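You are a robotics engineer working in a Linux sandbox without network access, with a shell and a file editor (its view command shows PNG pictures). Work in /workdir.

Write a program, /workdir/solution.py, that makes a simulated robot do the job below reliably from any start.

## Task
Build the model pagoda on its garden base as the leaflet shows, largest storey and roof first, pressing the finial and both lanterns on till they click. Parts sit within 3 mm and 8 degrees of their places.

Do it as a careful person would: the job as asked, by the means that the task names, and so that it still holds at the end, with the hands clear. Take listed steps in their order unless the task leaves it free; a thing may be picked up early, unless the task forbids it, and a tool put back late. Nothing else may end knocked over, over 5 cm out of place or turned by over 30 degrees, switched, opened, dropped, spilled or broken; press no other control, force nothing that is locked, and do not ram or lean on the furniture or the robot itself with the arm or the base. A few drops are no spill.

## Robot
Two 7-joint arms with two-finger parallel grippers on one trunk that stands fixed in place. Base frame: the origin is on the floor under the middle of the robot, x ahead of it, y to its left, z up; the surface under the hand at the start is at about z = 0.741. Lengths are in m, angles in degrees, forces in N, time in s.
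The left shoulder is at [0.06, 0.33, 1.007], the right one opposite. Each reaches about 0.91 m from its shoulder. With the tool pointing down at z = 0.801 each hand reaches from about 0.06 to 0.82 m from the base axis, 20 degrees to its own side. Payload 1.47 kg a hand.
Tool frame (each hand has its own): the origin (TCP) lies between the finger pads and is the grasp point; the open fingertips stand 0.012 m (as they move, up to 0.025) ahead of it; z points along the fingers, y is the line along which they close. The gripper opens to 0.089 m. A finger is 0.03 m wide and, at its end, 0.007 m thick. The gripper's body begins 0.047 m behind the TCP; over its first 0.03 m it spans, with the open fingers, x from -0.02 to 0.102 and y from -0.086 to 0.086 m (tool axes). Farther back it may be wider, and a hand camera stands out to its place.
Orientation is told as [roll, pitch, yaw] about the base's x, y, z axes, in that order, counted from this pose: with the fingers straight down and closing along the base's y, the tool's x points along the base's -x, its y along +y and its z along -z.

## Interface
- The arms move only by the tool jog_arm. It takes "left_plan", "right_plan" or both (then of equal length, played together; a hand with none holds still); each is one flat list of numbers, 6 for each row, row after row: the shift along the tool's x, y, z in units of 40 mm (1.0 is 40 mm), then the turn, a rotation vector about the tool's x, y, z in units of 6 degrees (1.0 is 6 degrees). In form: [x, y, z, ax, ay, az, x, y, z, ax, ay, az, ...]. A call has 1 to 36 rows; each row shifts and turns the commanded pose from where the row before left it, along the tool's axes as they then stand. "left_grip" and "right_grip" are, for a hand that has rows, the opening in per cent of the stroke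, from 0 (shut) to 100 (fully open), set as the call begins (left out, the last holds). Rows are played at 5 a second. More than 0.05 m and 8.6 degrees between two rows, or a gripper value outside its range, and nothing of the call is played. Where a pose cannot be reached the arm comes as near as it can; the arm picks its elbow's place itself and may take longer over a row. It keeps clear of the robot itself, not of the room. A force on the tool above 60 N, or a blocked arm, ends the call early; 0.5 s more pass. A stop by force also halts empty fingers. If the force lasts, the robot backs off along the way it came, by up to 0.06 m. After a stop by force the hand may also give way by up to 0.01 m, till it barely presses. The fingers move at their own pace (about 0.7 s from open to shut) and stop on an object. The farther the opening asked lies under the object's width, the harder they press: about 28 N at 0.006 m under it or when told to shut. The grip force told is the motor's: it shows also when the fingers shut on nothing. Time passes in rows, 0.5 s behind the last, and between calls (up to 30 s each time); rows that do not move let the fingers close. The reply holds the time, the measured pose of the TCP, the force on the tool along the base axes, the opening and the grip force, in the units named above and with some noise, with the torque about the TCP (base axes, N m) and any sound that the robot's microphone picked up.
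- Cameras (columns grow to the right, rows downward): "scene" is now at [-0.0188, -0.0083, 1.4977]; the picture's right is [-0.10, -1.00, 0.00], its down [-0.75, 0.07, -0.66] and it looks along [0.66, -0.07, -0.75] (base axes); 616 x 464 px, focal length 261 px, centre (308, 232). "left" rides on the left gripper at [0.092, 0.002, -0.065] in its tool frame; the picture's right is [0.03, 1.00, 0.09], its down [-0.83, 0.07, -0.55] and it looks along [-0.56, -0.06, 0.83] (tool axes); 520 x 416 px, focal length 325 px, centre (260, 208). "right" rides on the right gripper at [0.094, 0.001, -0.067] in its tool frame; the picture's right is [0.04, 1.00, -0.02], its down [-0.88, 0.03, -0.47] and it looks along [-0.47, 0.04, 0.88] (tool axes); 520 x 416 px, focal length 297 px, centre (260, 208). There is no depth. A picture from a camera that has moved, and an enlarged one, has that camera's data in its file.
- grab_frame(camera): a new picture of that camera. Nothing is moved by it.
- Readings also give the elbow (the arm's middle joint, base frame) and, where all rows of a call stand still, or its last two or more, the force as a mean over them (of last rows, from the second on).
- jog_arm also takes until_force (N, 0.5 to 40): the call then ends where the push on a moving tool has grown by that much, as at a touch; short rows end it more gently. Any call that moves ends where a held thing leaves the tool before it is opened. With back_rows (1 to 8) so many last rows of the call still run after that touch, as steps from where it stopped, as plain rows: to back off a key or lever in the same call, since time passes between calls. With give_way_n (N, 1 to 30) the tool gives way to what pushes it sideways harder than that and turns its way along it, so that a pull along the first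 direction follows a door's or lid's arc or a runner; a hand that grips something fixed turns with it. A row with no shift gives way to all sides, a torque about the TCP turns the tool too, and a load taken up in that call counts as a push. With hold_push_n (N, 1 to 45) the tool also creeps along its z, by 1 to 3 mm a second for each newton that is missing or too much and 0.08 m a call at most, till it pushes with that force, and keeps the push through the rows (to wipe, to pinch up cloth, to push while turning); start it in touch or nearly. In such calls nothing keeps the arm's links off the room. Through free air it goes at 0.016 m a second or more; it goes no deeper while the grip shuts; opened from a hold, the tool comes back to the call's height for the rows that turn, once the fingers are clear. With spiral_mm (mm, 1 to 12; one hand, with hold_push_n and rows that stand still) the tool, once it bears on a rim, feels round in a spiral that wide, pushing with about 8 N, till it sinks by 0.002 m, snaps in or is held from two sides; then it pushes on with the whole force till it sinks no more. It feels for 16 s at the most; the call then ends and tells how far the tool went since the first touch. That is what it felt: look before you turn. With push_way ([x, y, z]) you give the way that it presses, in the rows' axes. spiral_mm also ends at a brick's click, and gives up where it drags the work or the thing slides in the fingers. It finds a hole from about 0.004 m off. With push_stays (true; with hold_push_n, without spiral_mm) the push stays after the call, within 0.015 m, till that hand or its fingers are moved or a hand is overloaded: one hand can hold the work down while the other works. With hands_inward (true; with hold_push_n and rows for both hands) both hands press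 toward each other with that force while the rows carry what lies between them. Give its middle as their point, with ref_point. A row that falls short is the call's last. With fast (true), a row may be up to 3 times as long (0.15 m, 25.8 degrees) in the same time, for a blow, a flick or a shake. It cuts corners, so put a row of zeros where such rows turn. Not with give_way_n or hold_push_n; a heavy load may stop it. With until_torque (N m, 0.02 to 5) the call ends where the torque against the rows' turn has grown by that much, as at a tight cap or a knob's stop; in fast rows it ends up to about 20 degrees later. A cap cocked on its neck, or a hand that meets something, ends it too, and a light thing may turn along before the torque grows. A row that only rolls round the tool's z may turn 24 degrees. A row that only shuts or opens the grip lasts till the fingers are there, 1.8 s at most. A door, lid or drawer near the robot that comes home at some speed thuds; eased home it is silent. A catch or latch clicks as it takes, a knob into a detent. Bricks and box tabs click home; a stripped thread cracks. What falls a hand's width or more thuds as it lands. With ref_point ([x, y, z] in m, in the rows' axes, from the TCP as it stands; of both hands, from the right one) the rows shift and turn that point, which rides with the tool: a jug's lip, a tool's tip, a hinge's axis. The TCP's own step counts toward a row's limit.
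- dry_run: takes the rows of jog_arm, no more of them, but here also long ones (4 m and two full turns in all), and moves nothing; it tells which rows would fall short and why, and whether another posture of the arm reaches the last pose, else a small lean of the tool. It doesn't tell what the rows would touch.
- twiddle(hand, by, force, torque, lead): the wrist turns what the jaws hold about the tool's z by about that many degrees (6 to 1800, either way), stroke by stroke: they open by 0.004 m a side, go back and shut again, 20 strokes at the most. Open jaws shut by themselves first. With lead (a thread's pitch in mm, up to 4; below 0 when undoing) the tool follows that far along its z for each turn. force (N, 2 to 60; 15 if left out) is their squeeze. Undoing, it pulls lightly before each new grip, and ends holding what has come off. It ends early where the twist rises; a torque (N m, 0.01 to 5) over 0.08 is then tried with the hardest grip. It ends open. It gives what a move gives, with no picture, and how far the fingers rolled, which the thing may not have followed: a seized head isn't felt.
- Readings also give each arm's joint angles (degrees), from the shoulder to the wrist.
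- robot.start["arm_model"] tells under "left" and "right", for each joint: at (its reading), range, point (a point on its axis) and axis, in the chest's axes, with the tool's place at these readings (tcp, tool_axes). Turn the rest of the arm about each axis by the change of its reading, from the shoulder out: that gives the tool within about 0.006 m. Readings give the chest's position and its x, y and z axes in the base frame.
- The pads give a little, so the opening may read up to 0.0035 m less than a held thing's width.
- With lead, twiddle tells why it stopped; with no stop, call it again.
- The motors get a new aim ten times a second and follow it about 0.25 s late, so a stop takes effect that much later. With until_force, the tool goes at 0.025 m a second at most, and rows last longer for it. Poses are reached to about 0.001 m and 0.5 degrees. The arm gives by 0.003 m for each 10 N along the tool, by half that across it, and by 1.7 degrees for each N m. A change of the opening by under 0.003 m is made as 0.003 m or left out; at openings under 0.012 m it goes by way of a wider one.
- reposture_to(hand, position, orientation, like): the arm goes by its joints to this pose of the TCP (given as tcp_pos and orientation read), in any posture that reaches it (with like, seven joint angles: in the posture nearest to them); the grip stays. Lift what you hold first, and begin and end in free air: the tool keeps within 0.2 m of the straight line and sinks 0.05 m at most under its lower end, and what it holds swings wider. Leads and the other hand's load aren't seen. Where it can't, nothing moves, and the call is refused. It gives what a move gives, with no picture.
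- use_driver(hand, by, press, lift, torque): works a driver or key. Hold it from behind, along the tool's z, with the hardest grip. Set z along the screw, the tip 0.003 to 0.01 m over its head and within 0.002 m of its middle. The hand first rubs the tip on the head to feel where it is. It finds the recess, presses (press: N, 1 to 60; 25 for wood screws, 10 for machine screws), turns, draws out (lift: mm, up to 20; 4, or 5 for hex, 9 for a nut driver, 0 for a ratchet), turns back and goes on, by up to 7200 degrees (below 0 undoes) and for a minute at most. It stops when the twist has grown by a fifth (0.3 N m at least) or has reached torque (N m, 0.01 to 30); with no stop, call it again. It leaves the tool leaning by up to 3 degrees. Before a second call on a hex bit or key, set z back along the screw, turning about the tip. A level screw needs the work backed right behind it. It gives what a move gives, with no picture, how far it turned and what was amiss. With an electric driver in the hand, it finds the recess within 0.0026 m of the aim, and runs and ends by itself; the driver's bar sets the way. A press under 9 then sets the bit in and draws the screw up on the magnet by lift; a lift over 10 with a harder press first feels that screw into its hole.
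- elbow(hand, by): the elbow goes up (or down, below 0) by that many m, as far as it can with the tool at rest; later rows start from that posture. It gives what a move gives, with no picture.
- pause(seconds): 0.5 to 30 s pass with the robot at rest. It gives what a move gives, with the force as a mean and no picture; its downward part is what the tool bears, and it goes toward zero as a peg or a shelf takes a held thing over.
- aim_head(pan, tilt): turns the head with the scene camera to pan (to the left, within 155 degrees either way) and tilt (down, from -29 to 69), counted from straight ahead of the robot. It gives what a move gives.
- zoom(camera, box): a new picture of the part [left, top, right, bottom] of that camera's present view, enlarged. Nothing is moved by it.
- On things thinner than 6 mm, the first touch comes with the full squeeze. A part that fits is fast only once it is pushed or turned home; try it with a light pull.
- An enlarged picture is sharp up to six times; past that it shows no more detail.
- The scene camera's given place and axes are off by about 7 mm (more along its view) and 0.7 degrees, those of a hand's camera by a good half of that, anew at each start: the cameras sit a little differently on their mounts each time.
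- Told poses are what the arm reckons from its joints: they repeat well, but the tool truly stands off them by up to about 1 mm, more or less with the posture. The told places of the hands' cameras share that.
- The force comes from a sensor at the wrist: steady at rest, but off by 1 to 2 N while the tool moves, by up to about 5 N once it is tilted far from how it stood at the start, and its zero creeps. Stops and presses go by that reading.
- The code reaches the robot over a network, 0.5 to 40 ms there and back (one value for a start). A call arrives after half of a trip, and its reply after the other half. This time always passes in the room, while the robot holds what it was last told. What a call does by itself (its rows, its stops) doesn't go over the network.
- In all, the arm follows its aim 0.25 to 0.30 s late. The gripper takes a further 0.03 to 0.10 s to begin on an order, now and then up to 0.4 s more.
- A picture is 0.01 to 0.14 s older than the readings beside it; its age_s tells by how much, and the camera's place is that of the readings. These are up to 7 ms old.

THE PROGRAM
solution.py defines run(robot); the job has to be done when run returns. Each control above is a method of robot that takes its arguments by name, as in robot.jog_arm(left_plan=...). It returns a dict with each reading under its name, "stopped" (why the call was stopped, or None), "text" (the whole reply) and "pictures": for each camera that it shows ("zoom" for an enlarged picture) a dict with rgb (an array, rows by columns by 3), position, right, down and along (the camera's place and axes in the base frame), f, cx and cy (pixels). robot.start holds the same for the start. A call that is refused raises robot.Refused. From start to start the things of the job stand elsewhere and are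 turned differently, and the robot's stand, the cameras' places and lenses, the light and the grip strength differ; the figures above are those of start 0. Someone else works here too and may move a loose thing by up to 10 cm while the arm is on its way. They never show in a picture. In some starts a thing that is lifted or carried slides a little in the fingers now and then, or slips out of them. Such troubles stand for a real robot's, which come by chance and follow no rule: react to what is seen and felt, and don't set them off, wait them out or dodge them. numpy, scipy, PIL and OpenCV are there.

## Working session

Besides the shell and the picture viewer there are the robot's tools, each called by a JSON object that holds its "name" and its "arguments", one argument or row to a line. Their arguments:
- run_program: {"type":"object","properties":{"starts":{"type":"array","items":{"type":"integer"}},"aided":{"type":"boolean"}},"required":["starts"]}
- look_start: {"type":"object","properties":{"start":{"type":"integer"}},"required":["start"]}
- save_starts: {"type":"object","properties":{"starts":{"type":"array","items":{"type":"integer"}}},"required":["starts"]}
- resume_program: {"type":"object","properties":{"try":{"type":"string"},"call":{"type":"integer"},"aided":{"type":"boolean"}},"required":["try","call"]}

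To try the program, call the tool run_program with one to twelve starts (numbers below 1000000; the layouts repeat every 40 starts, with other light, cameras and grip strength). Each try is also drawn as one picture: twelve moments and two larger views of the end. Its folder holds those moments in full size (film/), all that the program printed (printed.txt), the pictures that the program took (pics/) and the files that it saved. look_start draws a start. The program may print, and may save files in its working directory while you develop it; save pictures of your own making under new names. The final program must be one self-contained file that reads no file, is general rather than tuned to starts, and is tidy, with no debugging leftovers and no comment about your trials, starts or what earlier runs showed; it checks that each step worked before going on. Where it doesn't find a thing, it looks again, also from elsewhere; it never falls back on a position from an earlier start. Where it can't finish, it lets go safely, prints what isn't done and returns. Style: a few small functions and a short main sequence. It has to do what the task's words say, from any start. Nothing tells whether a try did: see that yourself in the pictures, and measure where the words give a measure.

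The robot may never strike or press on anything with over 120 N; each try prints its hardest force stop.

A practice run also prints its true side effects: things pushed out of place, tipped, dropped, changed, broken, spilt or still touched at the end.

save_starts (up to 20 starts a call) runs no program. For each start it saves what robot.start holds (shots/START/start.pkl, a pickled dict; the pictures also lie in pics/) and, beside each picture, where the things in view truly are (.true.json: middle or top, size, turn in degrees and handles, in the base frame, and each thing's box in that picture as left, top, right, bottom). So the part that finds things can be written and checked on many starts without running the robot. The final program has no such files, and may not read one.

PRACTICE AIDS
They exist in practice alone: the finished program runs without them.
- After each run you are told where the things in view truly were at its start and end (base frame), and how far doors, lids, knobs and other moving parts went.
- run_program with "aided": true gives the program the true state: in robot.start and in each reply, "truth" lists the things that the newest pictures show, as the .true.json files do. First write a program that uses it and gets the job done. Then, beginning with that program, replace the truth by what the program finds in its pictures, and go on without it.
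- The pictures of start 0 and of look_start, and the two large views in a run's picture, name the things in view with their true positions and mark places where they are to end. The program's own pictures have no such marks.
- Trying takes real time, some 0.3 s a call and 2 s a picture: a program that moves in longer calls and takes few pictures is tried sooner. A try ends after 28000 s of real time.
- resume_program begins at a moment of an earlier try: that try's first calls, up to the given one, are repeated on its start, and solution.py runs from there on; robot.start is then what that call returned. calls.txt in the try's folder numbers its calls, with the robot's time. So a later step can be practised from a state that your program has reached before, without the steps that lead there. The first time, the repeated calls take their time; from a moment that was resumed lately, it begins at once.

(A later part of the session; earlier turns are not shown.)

```bash
cd /workdir && cat src/c_vision.py src/c_vmatch.py
```

```text
# ---------------------------------------------------------------- pictures and edge fitting

class View:
    """A picture with its camera's pose, and the faces of whatever may hide things in it."""

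    def __init__(self, rgb, pose, f, centre, white, covers):
        self.rgb, self.pose, self.f, self.centre, self.white, self.covers = rgb, pose, f, centre, white, covers
        self.size = np.array(rgb.shape[1::-1])

    def tones(self):
        return cv2.GaussianBlur(np.sqrt(self.rgb.astype(np.float32) + 12) * 20, (0, 0), 0.8)

    def project(self, points):
        p = apply(inverse(self.pose), points)
        return self.centre + self.f * p[..., :2] / np.maximum(p[..., 2:], 1e-3)

    def rays(self, pixels):
        d = (np.asarray(pixels, float) - self.centre) / self.f
        return np.concatenate([d, np.ones_like(d[..., :1])], -1) @ self.pose[:3, :3].T

    def on_level(self, pixels, height):
        d = self.rays(pixels)
        return self.pose[:3, 3] + d * (height - self.pose[2, 3]) / np.minimum(d[..., 2:], -1e-3)

    def inside(self, pixels, margin=3):
        return ((pixels >= margin) & (pixels <= self.size - 1 - margin)).all(-1)

    def pixel_size(self, point):
        return np.maximum(apply(inverse(self.pose), point)[..., 2], 0.02) / self.f

    def crop(self, point, pixel_size, half):
        """The part of the view round a point, with pixels of the given size there."""
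        factor, middle = self.pixel_size(point) / pixel_size, self.project(point)
        side = int(round((2 * half + 1) / factor))
        factor = (2 * half + 1) / side
        rgb = cv2.resize(cv2.getRectSubPix(self.rgb, (side, side), tuple(middle)), (2 * half + 1,) * 2,
                         interpolation=cv2.INTER_AREA if factor < 1 else cv2.INTER_CUBIC)
        return View(rgb, self.pose, self.f * factor, half + (self.centre - middle) * factor, self.white, self.covers)


def sample(image, pixels):
    flat = np.asarray(pixels, np.float32).reshape(len(pixels), -1, 2)
    values = cv2.remap(image, flat, None, cv2.INTER_LINEAR, borderMode=cv2.BORDER_REPLICATE)
    return values.reshape(np.shape(pixels)[:-1] + image.shape[2:])


def first_hit(quads, rays):
    """Depth and index of the nearest quadrilateral that each ray meets from its front (camera frame, z = 1)."""
    depth, index = np.full(len(rays), np.inf), np.full(len(rays), -1)
    normals = np.cross(quads[:, 2] - quads[:, 0], quads[:, 3] - quads[:, 1])
    offsets = (normals * quads.mean(1)).sum(1)
    flat = quads[..., :2] / np.maximum(quads[..., 2:], 1e-3)
    near = np.flatnonzero((offsets < 0) & (quads[..., 2].max(1) > 0.01)
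                          & (flat.max(1) >= rays[:, :2].min(0, initial=9)).all(1)
                          & (flat.min(1) <= rays[:, :2].max(0, initial=-9)).all(1))
    if len(near):
        walls = np.cross(quads[near], np.roll(quads[near], -1, 1))
        within = np.logical_and.reduce([rays @ walls[:, k].T <= 1e-15 for k in range(4)])
        ray, face = np.nonzero(within)
        face = near[face]
        hits = offsets[face] / np.minimum((normals[face] * rays[ray]).sum(1), -1e-15)
        order = np.argsort(-hits)
        depth[ray[order]], index[ray[order]] = hits[order], face[order]
    return depth, index


def seen_from(view, points, quads, slack):
    """Which of the points (base frame) no quadrilateral hides."""
    to_camera = inverse(view.pose)
    p = apply(to_camera, points)
    return first_hit(apply(to_camera, quads), p / np.maximum(p[:, 2:], 1e-3))[0] > p[:, 2] - slack


def outline(view, thing, covers=(), count=400):
    """Points on the edges that the view shows of a thing, and the edges' directions, in the thing's frame."""
    mesh, points = thing.mesh, thing.points()
    eye = apply(inverse(thing.pose), view.pose[:3, 3])
    a, b = ((mesh.normals * (eye - mesh.points[mesh.faces[:, 0]])).sum(1) > 0)[mesh.sides.T]
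    edges = mesh.edges[(a != b) | ((mesh.sharp | mesh.border) & a)]
    ends = view.project(points)[edges]
    run = np.r_[0, np.cumsum(np.minimum(np.linalg.norm(ends[:, 1] - ends[:, 0], axis=1), 2000) + 1e-9)]
    spacing = max(2.0, run[-1] / count / 10)
    stops = np.arange(0.7, run[-1], spacing)
    k = np.searchsorted(run, stops) - 1
    begin, end = mesh.points[edges[k].T]
    spots = begin + (end - begin) * ((stops - run[k]) / (run[k + 1] - run[k]))[:, None]
    placed = apply(thing.pose, spots)
    pixels = view.project(placed)
    keep = view.inside(pixels)
    strides = np.linalg.norm(pixels - np.roll(pixels, 1, 0), axis=1).clip(0, spacing) * keep
    keep &= np.diff(np.cumsum(strides) // max(1.9, strides.sum() / count), prepend=0) > 0
    for quads, slack in ((points[mesh.faces], 0.4 * MM), (covers, 1.0 * MM)):
        if len(quads):
            keep[keep] = seen_from(view, placed[keep], quads, slack)
    return spots[keep], unit(end - begin)[keep]


def across(view, pose, points, tangents):
    """Pixels of edge points, and the directions across the edges in the picture."""
    pixels = view.project(apply(pose, points))
    along = unit(view.project(apply(pose, points + tangents * 1e-4)) - pixels)
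    return pixels, along[:, ::-1] * (1, -1)


def edge_offsets(view, pixels, normals, reach):
    """How far along each normal an edge lies that agrees with the others (pixels), and how clear it is (0 to 1)."""
    steps = np.arange(-int(reach) - 3, int(reach) + 4)
    sideways = normals[:, ::-1] * (1, -1)
    grid = (pixels[:, None, None] + steps[:, None, None] * normals[:, None, None]
            + np.array([-3, -1.5, 0, 1.5, 3])[:, None] * sideways[:, None, None])
    tones = sample(view.tones, grid)
    slope = np.linalg.norm((tones[:, 2:] - tones[:, :-2]).mean(2), axis=2) / 2
    skew = np.linalg.norm(tones[:, 1:-1, 3] - tones[:, 1:-1, 1], axis=2) / 3
    before, here, after = slope[:, :-2], slope[:, 1:-1], slope[:, 2:]
    clear = here ** 2 / (here ** 2 + 9 + 6 * skew[:, 1:-1] ** 2) * ((here >= before) & (here > after))
    places = steps[2:-2] + np.clip(0.5 * (after - before) / np.maximum(2 * here - before - after, 1e-6), -1, 1)
    rows, shifts = np.arange(len(pixels)), ball(reach, max(1, reach / 10))[:, :2]
    votes = cv2.GaussianBlur(clear, (5, 1), 1)[rows, np.round(shifts @ normals.T).astype(int) - steps[2]].sum(1)
    common = normals @ shifts[(votes * np.exp(-0.15 * (shifts ** 2).sum(1) / reach ** 2)).argmax()]
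    best = (clear * here ** 0.4 / (1 + ((places - common[:, None]) / (1 + 0.3 * reach)) ** 2) ** 2).argmax(1)
    return places[rows, best], clear[rows, best]


class Sighting:
    """The picture's edges that lie nearest to a thing's outline."""

    def __init__(self, view, thing, others, reach):
        self.view, self.thing = view, thing
        self.points, tangents = outline(view, thing, covers_of(view, thing, others))
        pixels, self.normals = across(view, thing.pose, self.points, tangents)
        self.sizes = view.pixel_size(apply(thing.pose, self.points))
        self.reach, offsets, self.clear = 2.0, np.zeros(0), np.zeros(0)
        if len(pixels):
            self.reach = max(2.0, reach / np.median(self.sizes))
            offsets, self.clear = edge_offsets(view, pixels, self.normals, self.reach)
        self.found = pixels + self.normals * offsets[:, None]
        self.weights = self.clear / (0.16 + (0.1 * MM / self.sizes) ** 2) * 30 / (30 + len(pixels))

    def misses(self):
        return ((self.view.project(apply(self.thing.pose, self.points)) - self.found) * self.normals).sum(1)


def covers_of(view, thing, others):
    """The faces, of the robot and of other things, that lie near the line of sight to a thing."""
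    eye, centre = view.pose[:3, 3], thing.centre()
    near = [other.faces() for other in others if other.mesh is not thing.mesh and other.pose is not None
            and np.linalg.norm(np.cross(other.centre() - eye, unit(centre - eye))) < other.radius + thing.radius]
    return np.concatenate([view.covers] + near)


def adjust(arrange, x, spreads, sightings, tolerance=0.3):
    """One robust least-squares step; arrange(x) puts things and cameras in place, x is 0 within its spreads."""
    def misses(values):
        arrange(values)
        return np.concatenate([sighting.misses() for sighting in sightings])

    now, step, eye = misses(x), np.zeros(len(x)), np.eye(len(x))
    slopes = np.array([(misses(x + row * spreads * 1e-3) - now) * 1e3 for row in eye])
    weights = np.concatenate([sighting.weights for sighting in sightings])
    widths = np.concatenate([np.full(len(s.points), s.reach * tolerance) for s in sightings])
    for k in range(6):
        trusted = slopes * weights / (1 + ((now + step @ slopes) / widths / (2 if k < 2 else 1)) ** 2) ** 2
        step = -np.linalg.solve(trusted @ slopes.T + eye, trusted @ now + x / spreads)
    arrange(x + step * spreads)
    return x + step * spreads


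def fit(freedoms, views, others=()):
    """Moves things onto their edges in the views; each has a pivot and six spreads (mm, degrees) about it.
    The views may shift a little too, and are returned so."""
    things, views = [thing for thing, _, _ in freedoms], [copy.copy(view) for view in views if view.tones.size]
    poses, eyes = [thing.pose for thing in things], [view.pose for view in views]
    spreads = np.concatenate([np.r_[np.multiply(s[:3], MM), np.radians(s[3:])] for _, _, s in freedoms]
                             + [np.full(3 * len(views), 0.5 * MM)])

    def arrange(x):
        for (thing, pivot, _), pose, motion in zip(freedoms, poses, x[:6 * len(things)].reshape(-1, 6)):
            thing.pose = pivot @ twist(motion) @ np.linalg.solve(pivot, pose)
        for view, eye, offset in zip(views, eyes, x[6 * len(things):].reshape(-1, 3)):
            view.pose = frame(offset) @ eye

    x = np.zeros(len(spreads))
    for reach in (3, 3, 2, 1.5, 1, 0.7, 0.5):
        x = adjust(arrange, x, spreads, [Sighting(view, thing, [*things, *others], reach * MM)
                                         for view in views for thing in things])
    return views
# ---------------------------------------------------------------- recognising things

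# Colours against the plinth's grey: log red/green, log blue/green, log brightness, then the spread of each.
PALETTE = {
    "orange": (0.7, -0.25, -0.38, 0.15, 0.36, 0.5), "red": (0.7, -0.1, -0.55, 0.17, 0.25, 0.5),
    "gold": (0.26, -1.0, -0.5, 0.17, 0.36, 0.65), "wood": (0.26, -0.4, -0.15, 0.1, 0.16, 0.45),
    "stone": (0, -0.01, -0.2, 0.08, 0.08, 0.55), "slate": (-0.03, 0.05, -0.75, 0.07, 0.07, 0.3),
    "gravel": (0.03, -0.07, 0.12, 0.1, 0.1, 0.4), "white": (0.07, -0.1, -0.45, 0.14, 0.1, 0.5)}
WAYS = 8


def greenish(rgb):
    return (rgb[..., 1] > 1.15 * rgb[..., 0] + 5) & (rgb[..., 1] > 0.9 * rgb[..., 2])


def hues(view, rgb):
    red, green, blue = np.moveaxis(np.log(rgb / view.white + 0.05).astype(np.float32), -1, 0)
    return np.stack([red - green, np.maximum(blue - green, -1.1), (red + green) / 2], -1)


def likeness(view, rgb, colours):
    """How well each pixel suits each of the colours (0 to 1)."""
    palette = np.float32([PALETTE[colour] for colour in colours])
    return 1 / (1 + ((((hues(view, rgb)[..., None, :] - palette[:, :3]) / palette[:, 3:]) ** 2).sum(-1) / 5) ** 2)


def edge_strengths(image):
    """Per pixel: how clear an edge runs there in each direction (0 to 1)."""
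    dx, dy = (np.atleast_3d(cv2.Sobel(image, -1, k, 1 - k, scale=1 / 8)) for k in (1, 0))
    xx, xy, yy = ((a * b).sum(2, keepdims=True) for a, b in ((dx, dx), (dx, dy), (dy, dy)))
    cos, sin = (f(np.arange(WAYS, dtype=np.float32) * np.pi / WAYS) for f in (np.cos, np.sin))
    slope = xx * cos ** 2 + 2 * xy * cos * sin + yy * sin ** 2
    return slope / (slope + 14 + 10 * (xx + yy - slope))


def evidence(view, colours, main):
    """Per pixel: edges, of the picture or of its patches of the main colour; then the likeness to each colour."""
    tints = likeness(view, view.rgb, colours)
    patches = cv2.morphologyEx(tints[..., colours.index(main)], cv2.MORPH_CLOSE, np.ones((5, 5)))
    edges = np.maximum(edge_strengths(view.tones), edge_strengths(cv2.GaussianBlur(patches ** 2 * 45, (0, 0), 1.0)))
    return np.concatenate([edges, tints], 2)


def template(view, thing, covers, colours):
    """Where in the view's evidence to look up the thing: its edges (kinds 0 to 3, by direction), its colours (4),
    and its main colour round about it (5)."""
    pixels, normals = across(view, thing.pose, *outline(view, thing, covers, 150))
    ways = np.round(np.arctan2(normals[:, 1], normals[:, 0]) / np.pi * WAYS) % WAYS
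    corners = view.project(thing.points())
    grid = np.stack(np.meshgrid(*np.linspace(corners.min(0) - 4, corners.max(0) + 4, 12).T), -1).reshape(-1, 2)
    grid = grid[view.inside(grid)]
    faces = first_hit(apply(inverse(view.pose), np.concatenate([thing.faces(), covers])),
                      np.c_[(grid - view.centre) / view.f, np.ones(len(grid))])[1]
    names = np.r_[thing.mesh.colours, ["any"] * len(covers) + [thing.shape.colour]][faces]
    spots = np.c_[grid, WAYS + np.searchsorted(colours, names), 4 + (faces < 0)]
    return np.r_[np.c_[pixels, ways, ways // 2], spots[names != "any"]]


def match(thing, views, poses, offsets, pixel_size, others=()):
    """Of these poses, each shifted by any of the offsets, the one that the views bear out best, with its score."""
    centre, colours = apply(poses[0], thing.middle), sorted(set(thing.mesh.colours) - {"any"})
    half = int(1.5 * (thing.radius + np.linalg.norm(offsets, axis=1).max()) / pixel_size) + 8
    strides = np.array([1, 2 * half + 1]) * (WAYS + len(colours))
    sums, counts = np.zeros((len(poses), 6, len(offsets))), np.zeros((len(poses), 6, 1))
    for view in views:
        if view.inside(view.project(apply(poses[0], thing.mesh.points))).mean() > 0.15:
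            crop = view.crop(centre, pixel_size, half)
            table = evidence(crop, colours, thing.shape.colour).ravel()
            covers = covers_of(crop, thing.at(poses[0]), others)
            moves, back = np.unique(np.round(crop.project(centre + offsets) - half) @ strides, return_inverse=True)
            for k, pose in enumerate(poses):
                spots = template(crop, thing.at(pose), covers, colours)
                spots = spots[view.inside((spots[:, :2] - crop.centre) * view.f / crop.f + view.centre)]
                places = (np.round(spots[:, :2]) @ strides + spots[:, 2])[:, None] + moves
                kinds = np.float32(spots[:, 3] == np.arange(6)[:, None])
                sums[k] += (kinds @ table.take(places.astype(int), mode="clip"))[:, back]
                counts[k] += kinds.sum(1, keepdims=True)
    shares, weights = (sums + 0.6) / (counts + 4), np.sqrt(counts[:, :4] + 4)
    edges = np.exp((np.log(shares[:, :4]) * weights).sum(1) / weights.sum(1))
    scores = edges * np.sqrt(shares[:, 4] * (1 - 0.95 * shares[:, 5] ** 2))
    k, j = np.unravel_index(scores.argmax(), scores.shape)
    MARK(edges[k, j], shares[k, 4, j], shares[k, 5, j])
    return scores[k, j], frame(offsets[j]) @ poses[k]


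def certainty(thing, views, others=()):
    return match(thing, views, [thing.pose], np.zeros((1, 3)), min(0.65 * MM, thing.radius / 30), others)[0]


def ball(radius, step, rise=0.0):
    """Offsets on a grid, out to the radius sideways and to the rise up and down."""
    flat, tall = (np.arange(-int(r / step), int(r / step) + 1) * step for r in (radius, rise))
    grid = np.stack(np.meshgrid(flat, flat, tall), -1).reshape(-1, 3)
    return grid[np.hypot(*grid.T[:2]) <= radius * 1.01]


def about(thing, motion):
    """The thing's pose after a turn about its centre, in the base frame's axes."""
    return frame(thing.centre()) @ motion @ frame(-thing.centre()) @ thing.pose
```

```bash
cd /workdir && cat src/d_kinematics.py src/e_robot.py
```

```text
# ---------------------------------------------------------------- arm kinematics

def attitude(heading, tilt=0.0):
    """Tool axes with the camera's side toward the heading and the fingers leaning that way from straight down."""
    return turn("z", heading) @ turn("y", -tilt) @ turn("x", 180)


class Kinematics:
    """Forward and inverse kinematics of one arm, for many postures at a time (degrees)."""

    def __init__(self, model, chest):
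        self.axes = unit(np.array(model["axis"]) @ chest[:3, :3].T)
        self.points = apply(chest, model["point"])
        self.tool = chest @ frame(model["tcp"], Rotation.from_matrix(np.array(model["tool_axes"]).T).as_matrix())
        self.points, self.axes, self.tool = (v[0] for v in self.chain(-np.array([model["at"]])))
        self.sense = np.sign(self.axes[0, 2])
        self.low = np.maximum(np.array(model["range"])[:, 0] + 6, [-110, -70, -75, 32, -100, -86, -180])
        self.high = np.minimum(np.array(model["range"])[:, 1] - 6, [110, 110, 75, 168, 100, 125, 180])

    def chain(self, joints):
        """Places and axes of the joints, and the tool's pose."""
        pose, points, axes = np.tile(np.eye(4), (len(joints), 1, 1)), [], []
        for axis, point, angles in zip(self.axes, self.points, np.radians(joints).T):
            points.append(pose[:, :3, :3] @ point + pose[:, :3, 3])
            axes.append(pose[:, :3, :3] @ axis)
            step = np.tile(np.eye(4), (len(joints), 1, 1))
            step[:, :3, :3] = Rotation.from_rotvec(angles[:, None] * axis).as_matrix()
            step[:, :3, 3] = point - step[:, :3, :3] @ point
            pose = pose @ step
        return np.stack(points, 1), np.stack(axes, 1), pose @ self.tool

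    def easy_posture(self, poses):
        """A posture with the elbow up and the wrist untwisted that roughly suits each pose."""
        reach = poses[:, :3, 3] - 0.25 * poses[:, :3, 2] - self.points[0]
        outward = np.degrees(np.arctan2(reach[:, 1], reach[:, 0]))
        heading = np.degrees(np.arctan2(poses[:, 0, 1], -poses[:, 1, 1]))
        lean = np.degrees(np.arctan2((poses[:, :2, 2] * unit(reach[:, :2])).sum(1), -poses[:, 2, 2]))
        joints = np.tile([0.0, 25, 0, 90, 0, 65, 0], (len(poses), 1))
        joints[:, 0], joints[:, 6] = self.sense * outward, self.sense * wrap(outward - heading)
        joints[:, 5] -= lean
        return joints

    def solve(self, poses, seeds=None):
        """Postures that reach the poses, and whether each does."""
        poses = np.array(poses)
        wished = self.easy_posture(poses) if seeds is None else np.array(np.broadcast_to(seeds, (len(poses), 7)))
        joints, stiffness = np.clip(wished, self.low, self.high), np.array([0.5, 0, 1, 0, 0.6, 0, 0])
        for pull in [3e-3] * 10 + [3e-4] * 6 + [0] * 8:
            points, axes, tool = self.chain(joints)
            turns = Rotation.from_matrix(poses[:, :3, :3] @ tool[:, :3, :3].transpose(0, 2, 1)).as_rotvec()
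            miss = np.c_[poses[:, :3, 3] - tool[:, :3, 3], 0.3 * turns]
            jacobian = np.concatenate([np.cross(axes, tool[:, None, :3, 3] - points), 0.3 * axes], 2)
            excess = (joints - np.clip(joints, self.low + 14, self.high - 14)) * np.eye(7)[6]
            springs = pull * (stiffness + 1 / 3 + 30 * (excess != 0)) + 2e-5
            normal = jacobian @ jacobian.transpose(0, 2, 1) + springs[..., None] * np.eye(7)
            drive = jacobian @ miss[..., None] + pull * np.radians(stiffness * (wished - joints) - 30 * excess)[..., None]
            step = np.degrees(np.linalg.solve(normal, drive)[..., 0])
            joints = np.clip(joints + step / np.maximum(1, np.abs(step).max(1, keepdims=True) / 25),
                             self.low, self.high)
        return joints, np.linalg.norm(miss, axis=1) < 0.5 * MM

    def link_boxes(self, joints):
        """Boxes round the upper arm, the elbow and the forearm, and the tool's pose."""
        points, axes, tool = self.chain(joints)
        axes, boxes = axes * np.sign(self.axes.sum(1))[:, None], []
        for at, along, hinge, size in ((2, 2, 3, box(65, 80, (-330, 0))), (3, 4, 3, box((-130, 65), 105, 70)),
                                       (5, 4, 5, box(50, 70, (-342, 45)))):
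            pose = np.tile(np.eye(4), (len(tool), 1, 1))
            pose[:, :3] = np.stack([np.cross(axes[:, hinge], axes[:, along]), axes[:, hinge], axes[:, along],
                                    points[:, at]], 2)
            boxes.append(pose @ size)
        return np.stack(boxes, 1), tool

    def room(self, joints):
        """How far each joint is from its limits; the elbow's last degrees hardly add to the reach."""
        return np.minimum(joints - self.low - (0, 0, 0, 9, 0, 0, 0), self.high - joints)

    def strain(self, joints):
        """How awkward postures are: near a joint's limit, or with the wrist twisted."""
        return 0.6 * np.exp(-self.room(joints) / 8).sum(1) + (joints[:, 4] / 130) ** 2 + (joints[:, 6] / 230) ** 2


def fingertips(width):
    """How far the fingertips stand ahead of the TCP at this opening."""
    return np.sqrt(0.055 ** 2 - (width / 2 - 0.009) ** 2) - 0.03004


@functools.cache
def hand_boxes(width):
    """The fingers, gripper, camera and wrist in the tool frame."""
    y, tip = width / 2 / MM, fingertips(width) / MM
    finger = [(15.5, y, y + 7.2, tip - 41, tip), (8.5, y + 7, y + 13.5, tip - 41, tip - 6),
              (15, y + 1, y + 19, tip - 54, tip - 39), (12, y + 13, y + 34, -48, tip - 48),
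              (13, y + 28, min(88, y + 50), -75, tip - 57)]
    body = [box(24, 54, (-75, -45)), box(33, 55, (-115, -72)), box(46, 52, (-295, -112)),
            box((-62, -30), 24, (-124, -79)), box((72, 115), 19, (-104, -61)), box((30, 80), 9, (-132, -86))]
    return np.array([box(x, (side * a, side * b), (c, d)) for x, a, b, c, d in finger for side in (-1, 1)] + body)
# ---------------------------------------------------------------- the robot

def camera_pose(picture):
    axes = np.c_[picture["right"], picture["down"], picture["along"]]
    return frame(picture["position"], Rotation.from_matrix(axes).as_matrix())


class Rig:
    """The robot with its latest readings, and the things known to be round it."""

    def __init__(self, robot):
        self.robot, self.readings, self.moved, self.clicked = robot, dict(robot.start), 0.0, False
        self.base = self.mat = self.holder = None
        self.things, self.parts, self.built = [], [], []
        self.doubted, self.unfound, self.last_seen = [], [], {}
        self.arms = [Arm(self, hand) for hand in HANDS]
        self.head = Camera(self, "scene")

    def call(self, control, **arguments):
        try:
            reply = getattr(self.robot, control)(**arguments)
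        except self.robot.Refused as refusal:
            raise Trouble(f"{control} was refused: {refusal}") from None
        self.readings.update(reply)
        heard = str(reply.get("heard"))
        self.clicked = (self.clicked or "snap" in heard or "click" in heard) and "pop" not in heard
        if control == "reposture_to":
            self.moved = reply["t"]
        for arm in self.arms:
            if arm.load:
                arm.load.pose = arm.pose @ arm.hold
        return reply

    def loose(self):
        return [part for part in self.parts if part.pose is not None and part not in self.built]

    def standing(self):
        return [self.base, self.holder, *self.built, *self.loose()]

    def forget(self, part):
        """Drops a part's pose; the arms keep off that spot till the part is found again."""
        self.last_seen[part], part.pose = part.at(part.pose), None

    def obstacles(self, without=()):
        """Boxes round the known things; the pillar, which topples at a touch, gets a wider berth while it is loose."""
        known = [self.last_seen.get(thing) if thing.pose is None else thing for thing in self.things if thing not in without]
        boxes = [thing.pose @ thing.boxes * ((1.6, 1.6, 1, 1) if thing.long and thing not in self.built else 1)
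                 for thing in known if thing]
        return np.concatenate(boxes if self.built or self.loose() else boxes + [self.base.pose @ unexplored()])


class Camera:
    def __init__(self, rig, name):
        self.rig, self.name, self.correction = rig, name, np.eye(4)
        self.green, self.grey_by_green = np.array([60, 100, 85]), np.array([2.2, 1.42, 1.6])
        self.first = rig.readings["pictures"][name]
        self.size = np.array(np.shape(self.first["rgb"])[1::-1])

    def view(self, picture):
        covers = box_faces(np.concatenate([arm.boxes() for arm in self.rig.arms]))
        return View(np.asarray(picture["rgb"], np.uint8), camera_pose(picture) @ self.correction, picture["f"],
                    np.array([picture["cx"], picture["cy"]]) - 0.5, self.green * self.grey_by_green, covers)

    def enlarged(self, whole, corner, size):
        """An enlarged picture, with its colours brought into line with the whole view's."""
        left, top, right, bottom = (int(v) for v in np.round(np.r_[corner, corner + size]))
        picture = self.rig.call("zoom", camera=self.name, box=[left, top, right, bottom])["pictures"]["zoom"]
        gain = (whole.rgb[top:bottom, left:right].mean((0, 1)) + 1) / (np.mean(picture["rgb"], (0, 1)) + 1)
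        return {**picture, "rgb": np.minimum(picture["rgb"] * gain, 255)}

    def whole(self):
        if self.rig.readings["t"] < self.rig.moved + 0.4:
            self.rig.call("pause", seconds=0.5)
        picture = self.rig.call("grab_frame", camera=self.name)["pictures"][self.name]
        rgb = np.asarray(picture["rgb"])[::4, ::4]
        if greenish(rgb).mean() > 0.03:
            self.green = np.median(rgb[greenish(rgb)], 0) + 1
        return self.view(picture)

    def doubled(self):
        """The whole view, put together from four enlarged quarters."""
        whole, half = self.whole(), self.size / 2
        rows = [[self.enlarged(whole, half * (u, v), half) for u in (0, 1)] for v in (0, 1)]
        return self.view({**rows[0][0], "rgb": np.vstack([np.hstack([p["rgb"] for p in row]) for row in rows])})

    def close_up(self, whole, point, radius):
        """An enlarged view of what the present whole view shows within a radius of the point."""
        size = self.size * np.clip(2.2 * radius / whole.pixel_size(point) / self.size[1], 1 / 6, 1)
        return self.view(self.enlarged(whole, np.clip(whole.project(point) - size / 2, 0, self.size - size), size))


class Arm:
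    def __init__(self, rig, hand):
        self.rig, self.hand, self.camera = rig, hand, Camera(rig, hand)
        chest = frame(rig.readings["chest position"], np.array(rig.readings["chest axes"]).T)
        self.kinematics = Kinematics(rig.readings["arm_model"][hand], chest)
        self.side = np.sign(self.kinematics.points[0, 1])
        self.home = frame(self.kinematics.points[0] + (0.3, 0.07 * self.side, 0.1)) @ attitude(0)
        self.home_posture = self.kinematics.solve([self.home])[0][0]
        self.mount = inverse(self.pose) @ camera_pose(self.camera.first)
        self.aim, self.load, self.hold = self.pose, None, None

    def reading(self, name):
        return np.array(self.rig.readings[f"{self.hand}_{name}"])

    @property
    def pose(self):
        axes = Rotation.from_euler("xyz", self.reading("orientation"), degrees=True).as_matrix()
        return frame(self.reading("tcp_pos"), axes) @ turn("y", 180)

    @property
    def width(self):
        return float(self.reading("width"))

    @property
    def eye(self):
        return (self.pose @ self.mount)[:3, 3]

    @property
    def other(self):
        return next(arm for arm in self.rig.arms if arm is not self)

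    def outward(self, point):
        return bearing(point - self.kinematics.points[0])

    def carried_boxes(self):
        boxes = hand_boxes(self.width)
        return np.concatenate([boxes, self.hold @ self.load.boxes]) if self.load else boxes

    def boxes(self):
        links = self.kinematics.link_boxes([self.reading("joint angles")])[0][0]
        return np.concatenate([links, self.pose @ hand_boxes(self.width)])

    def gaps(self, postures, keep_off=()):
        """For each posture, the gap between each obstacle and the arm with its load; and the tool's pose."""
        links, tools = self.kinematics.link_boxes(postures)
        moving = np.concatenate([links, tools[:, None] @ self.carried_boxes()], 1)
        return np.c_[clearances(moving, self.rig.obstacles([self.load]), 35 * MM),
                     clearances(moving, np.array([*self.other.boxes(), *keep_off]), 55 * MM) - 20 * MM], tools

    def effort(self, poses, fixed):
        """How awkward it is to reach each pose, with the other arm at home; infinite if it cannot be done."""
        postures, reached = self.kinematics.solve(poses)
        links, tools = self.kinematics.link_boxes(postures)
        parked = self.other.kinematics.link_boxes([self.other.home_posture])[0][0]
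        reached &= (self.kinematics.room(postures).min(1) > 4) & (clearances(links, fixed).min(1) > 15 * MM)
        reached &= clearances(np.concatenate([links, tools[:, None] @ hand_boxes(0)[-4:]], 1),
                              np.concatenate([parked, self.other.home @ hand_boxes(OPEN)]), 0.05).min(1) > 0.04
        return np.where(reached, self.kinematics.strain(postures), np.inf)

    def route(self, goal, posture):
        """Poses and postures by which the joints can go to the goal without coming near anything."""
        nodes = [(self.pose, self.reading("joint angles")), (goal, posture)]
        for pose, seed in nodes[:2]:
            exits = [shift(-back, 0, up) @ pose for back in (0, 0.1, 0.2) for up in (0.04, 0.1, 0.2, 0.3)]
            exits += [shift(0, aside, 0.1) @ pose for aside in (-0.12, 0.12)]
            nodes += [node[:2] for node in zip(exits, *self.kinematics.solve(exits, seed)) if node[2]]
        nodes.append((self.home, self.home_posture))
        end_gaps, ends = self.gaps([nodes[0][1], posture])

        def length(a, b):
            return apart(nodes[a][0], nodes[b][0])[0] + 0.003 * np.abs(nodes[a][1] - nodes[b][1]).max()

        @functools.cache
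        def leeway(a, b):
            """What share of the wished margin is kept between two nodes; near the ends less is wished."""
            gaps, tools = self.gaps(np.linspace(nodes[a][1], nodes[b][1], 2 + int(length(a, b) / 0.012)))
            away = np.linalg.norm(tools[:, None, :2, 3] - ends[:, :2, 3], axis=2)[..., None]
            margin = min(12 * MM + 0.04 * length(a, b), 34 * MM)
            wished = np.minimum(margin, (end_gaps - 1.5 * MM + 0.15 * away).min(1))
            return (1 + (gaps - wished) / np.maximum(wished, 4 * MM)).min()

        for least in (1, 0.75, 0.5):
            queue, left = [(0.0, 0.0, [0])], set(range(len(nodes)))
            while queue:
                _, cost, path = heapq.heappop(queue)
                if path[-1] in left and (len(path) == 1 or leeway(*path[-2:]) >= least):
                    if path[-1] == 1:
                        DBG('  tight route', least) if least < 1 else 0
                        return [nodes[k] for k in path[1:]]
                    left.remove(path[-1])
                    for k in left:
                        onward = cost + length(path[-1], k) + 0.05
                        heapq.heappush(queue, (onward + length(k, 1), onward, path + [k]))
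        raise Trouble(f"the {self.hand} arm finds no free way")

    def travel(self, goal):
        """Goes to a pose through free air."""
        postures, reached = self.kinematics.solve([goal])
        if not reached[0]:
            raise Trouble(f"the {self.hand} arm cannot reach there")
        if np.any(np.greater(apart(self.pose, goal), (2 * MM, 1))):
            for pose, posture in self.route(goal, postures[0]):
                self.reposture(pose, posture)

    def retire(self):
        self.travel(self.home)

    def reposture(self, pose, posture):
        """Goes by the joints, in stages short enough to leave the robot no other posture or path to choose."""
        now = self.reading("joint angles")
        postures = np.linspace(now, posture, 3 + int(np.abs(posture - now).max() / 2.5))
        path = self.kinematics.chain(postures)[2]
        way = path[:, :3, 3] - path[0, :3, 3]
        swing, sag = np.linalg.norm(np.cross(way, unit(way[-1])), axis=1).max(), min(0, way[-1, 2]) - way[:, 2].min()
        if swing > 0.16 or sag > 0.03 or np.abs(posture - now).max() > (100 if posture[5] > -40 else 38):
            self.reposture(path[len(path) // 2], postures[len(path) // 2])
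            return self.reposture(pose, posture)
        angles = Rotation.from_matrix((pose @ turn("y", 180.001))[:3, :3]).as_euler("xyz", degrees=True)
        try:
            stopped = self.rig.call("reposture_to", hand=self.hand, position=pose[:3, 3].tolist(),
                                    orientation=angles.tolist(), like=posture.tolist())["stopped"]
            self.note_aim(pose, stopped)
        except Trouble:
            DBG('refused', self.hand, pose, now, posture, __import__('sys').exc_info()[1])
            stopped = self.follow([*path[1:-1], pose, pose])
        DBG('OTHER POSTURE', now, posture, self.reading("joint angles")) if np.abs(posture - self.reading("joint angles")).max() > 17 else 0
        if np.any(np.greater(apart(self.pose, pose), (5 * MM, 2))) or np.abs(posture - self.reading("joint angles")).max() > 36:
            raise Trouble(f"the {self.hand} arm did not get where it should: {stopped}")

    def note_aim(self, goal, stopped):
        """Keeps track of the commanded pose, from which the next rows count."""
        self.aim = self.pose if stopped or apart(goal, self.pose)[0] > 2 * MM else goal

    def follow(self, poses, **options):
        """Leads the tool through these poses, one a row; tells why it was stopped, if it was."""
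        for k in range(0, len(poses), 36):
            stretch = poses[k:k + 36]
            rows = np.array([untwist(inverse(a) @ b) for a, b in zip([self.aim] + stretch, stretch)])
            options[f"{self.hand}_plan"] = (rows / np.repeat([40 * MM, np.radians(6)], 3)).ravel().tolist()
            stopped = self.rig.call("jog_arm", **options)["stopped"]
            self.note_aim(stretch[-1], stopped)
            if stopped:
                return stopped
        return None

    def slide(self, goal, step=20 * MM, rest=0, **options):
        """Goes straight to a pose in rows of this length, then rests for some rows."""
        distance, degrees = apart(self.aim, goal)
        count = int(np.ceil(max(distance / step, degrees / 4, 1)))
        return self.follow([blend(self.aim, goal, min(1, (k + 1) / count)) for k in range(count + rest)], **options)

    def grip(self, width):
        self.slide(self.aim, rest=1, **{f"{self.hand}_grip": float(np.clip(width / OPEN * 100, 0, 100))})

    def looking_at(self, point, tool, distance, below=0.0):
        """The pose with these tool axes from which the camera sees the point so far below its picture's middle."""
        return frame(point - apply(tool @ self.mount @ turn("x", -below), UP * distance)) @ tool

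    def faces(self, point):
        """Whether the point lies near and in front of the hand's camera."""
        seen = apply(inverse(self.pose @ self.mount), point)
        return bool(0 < seen[2] < 0.45 and np.abs(seen[:2]).max() < 0.75 * seen[2])

    def within_reach(self, poses, keep_off=()):
        """Those of the poses that the arm can take up with room to spare."""
        postures, reached = self.kinematics.solve(poses)
        easy = np.flatnonzero(reached & (self.kinematics.strain(postures) < 0.7))
        return [poses[k] for k in easy[self.gaps(postures, keep_off)[0][easy].min(1) >= 25 * MM]]

    def headroom(self, pose):
        """The narrowest gap on the joints' straight way to a pose."""
        way = np.linspace(self.reading("joint angles"), self.kinematics.solve([pose])[0][0], 8)
        return self.gaps(way[2:])[0].min()
```

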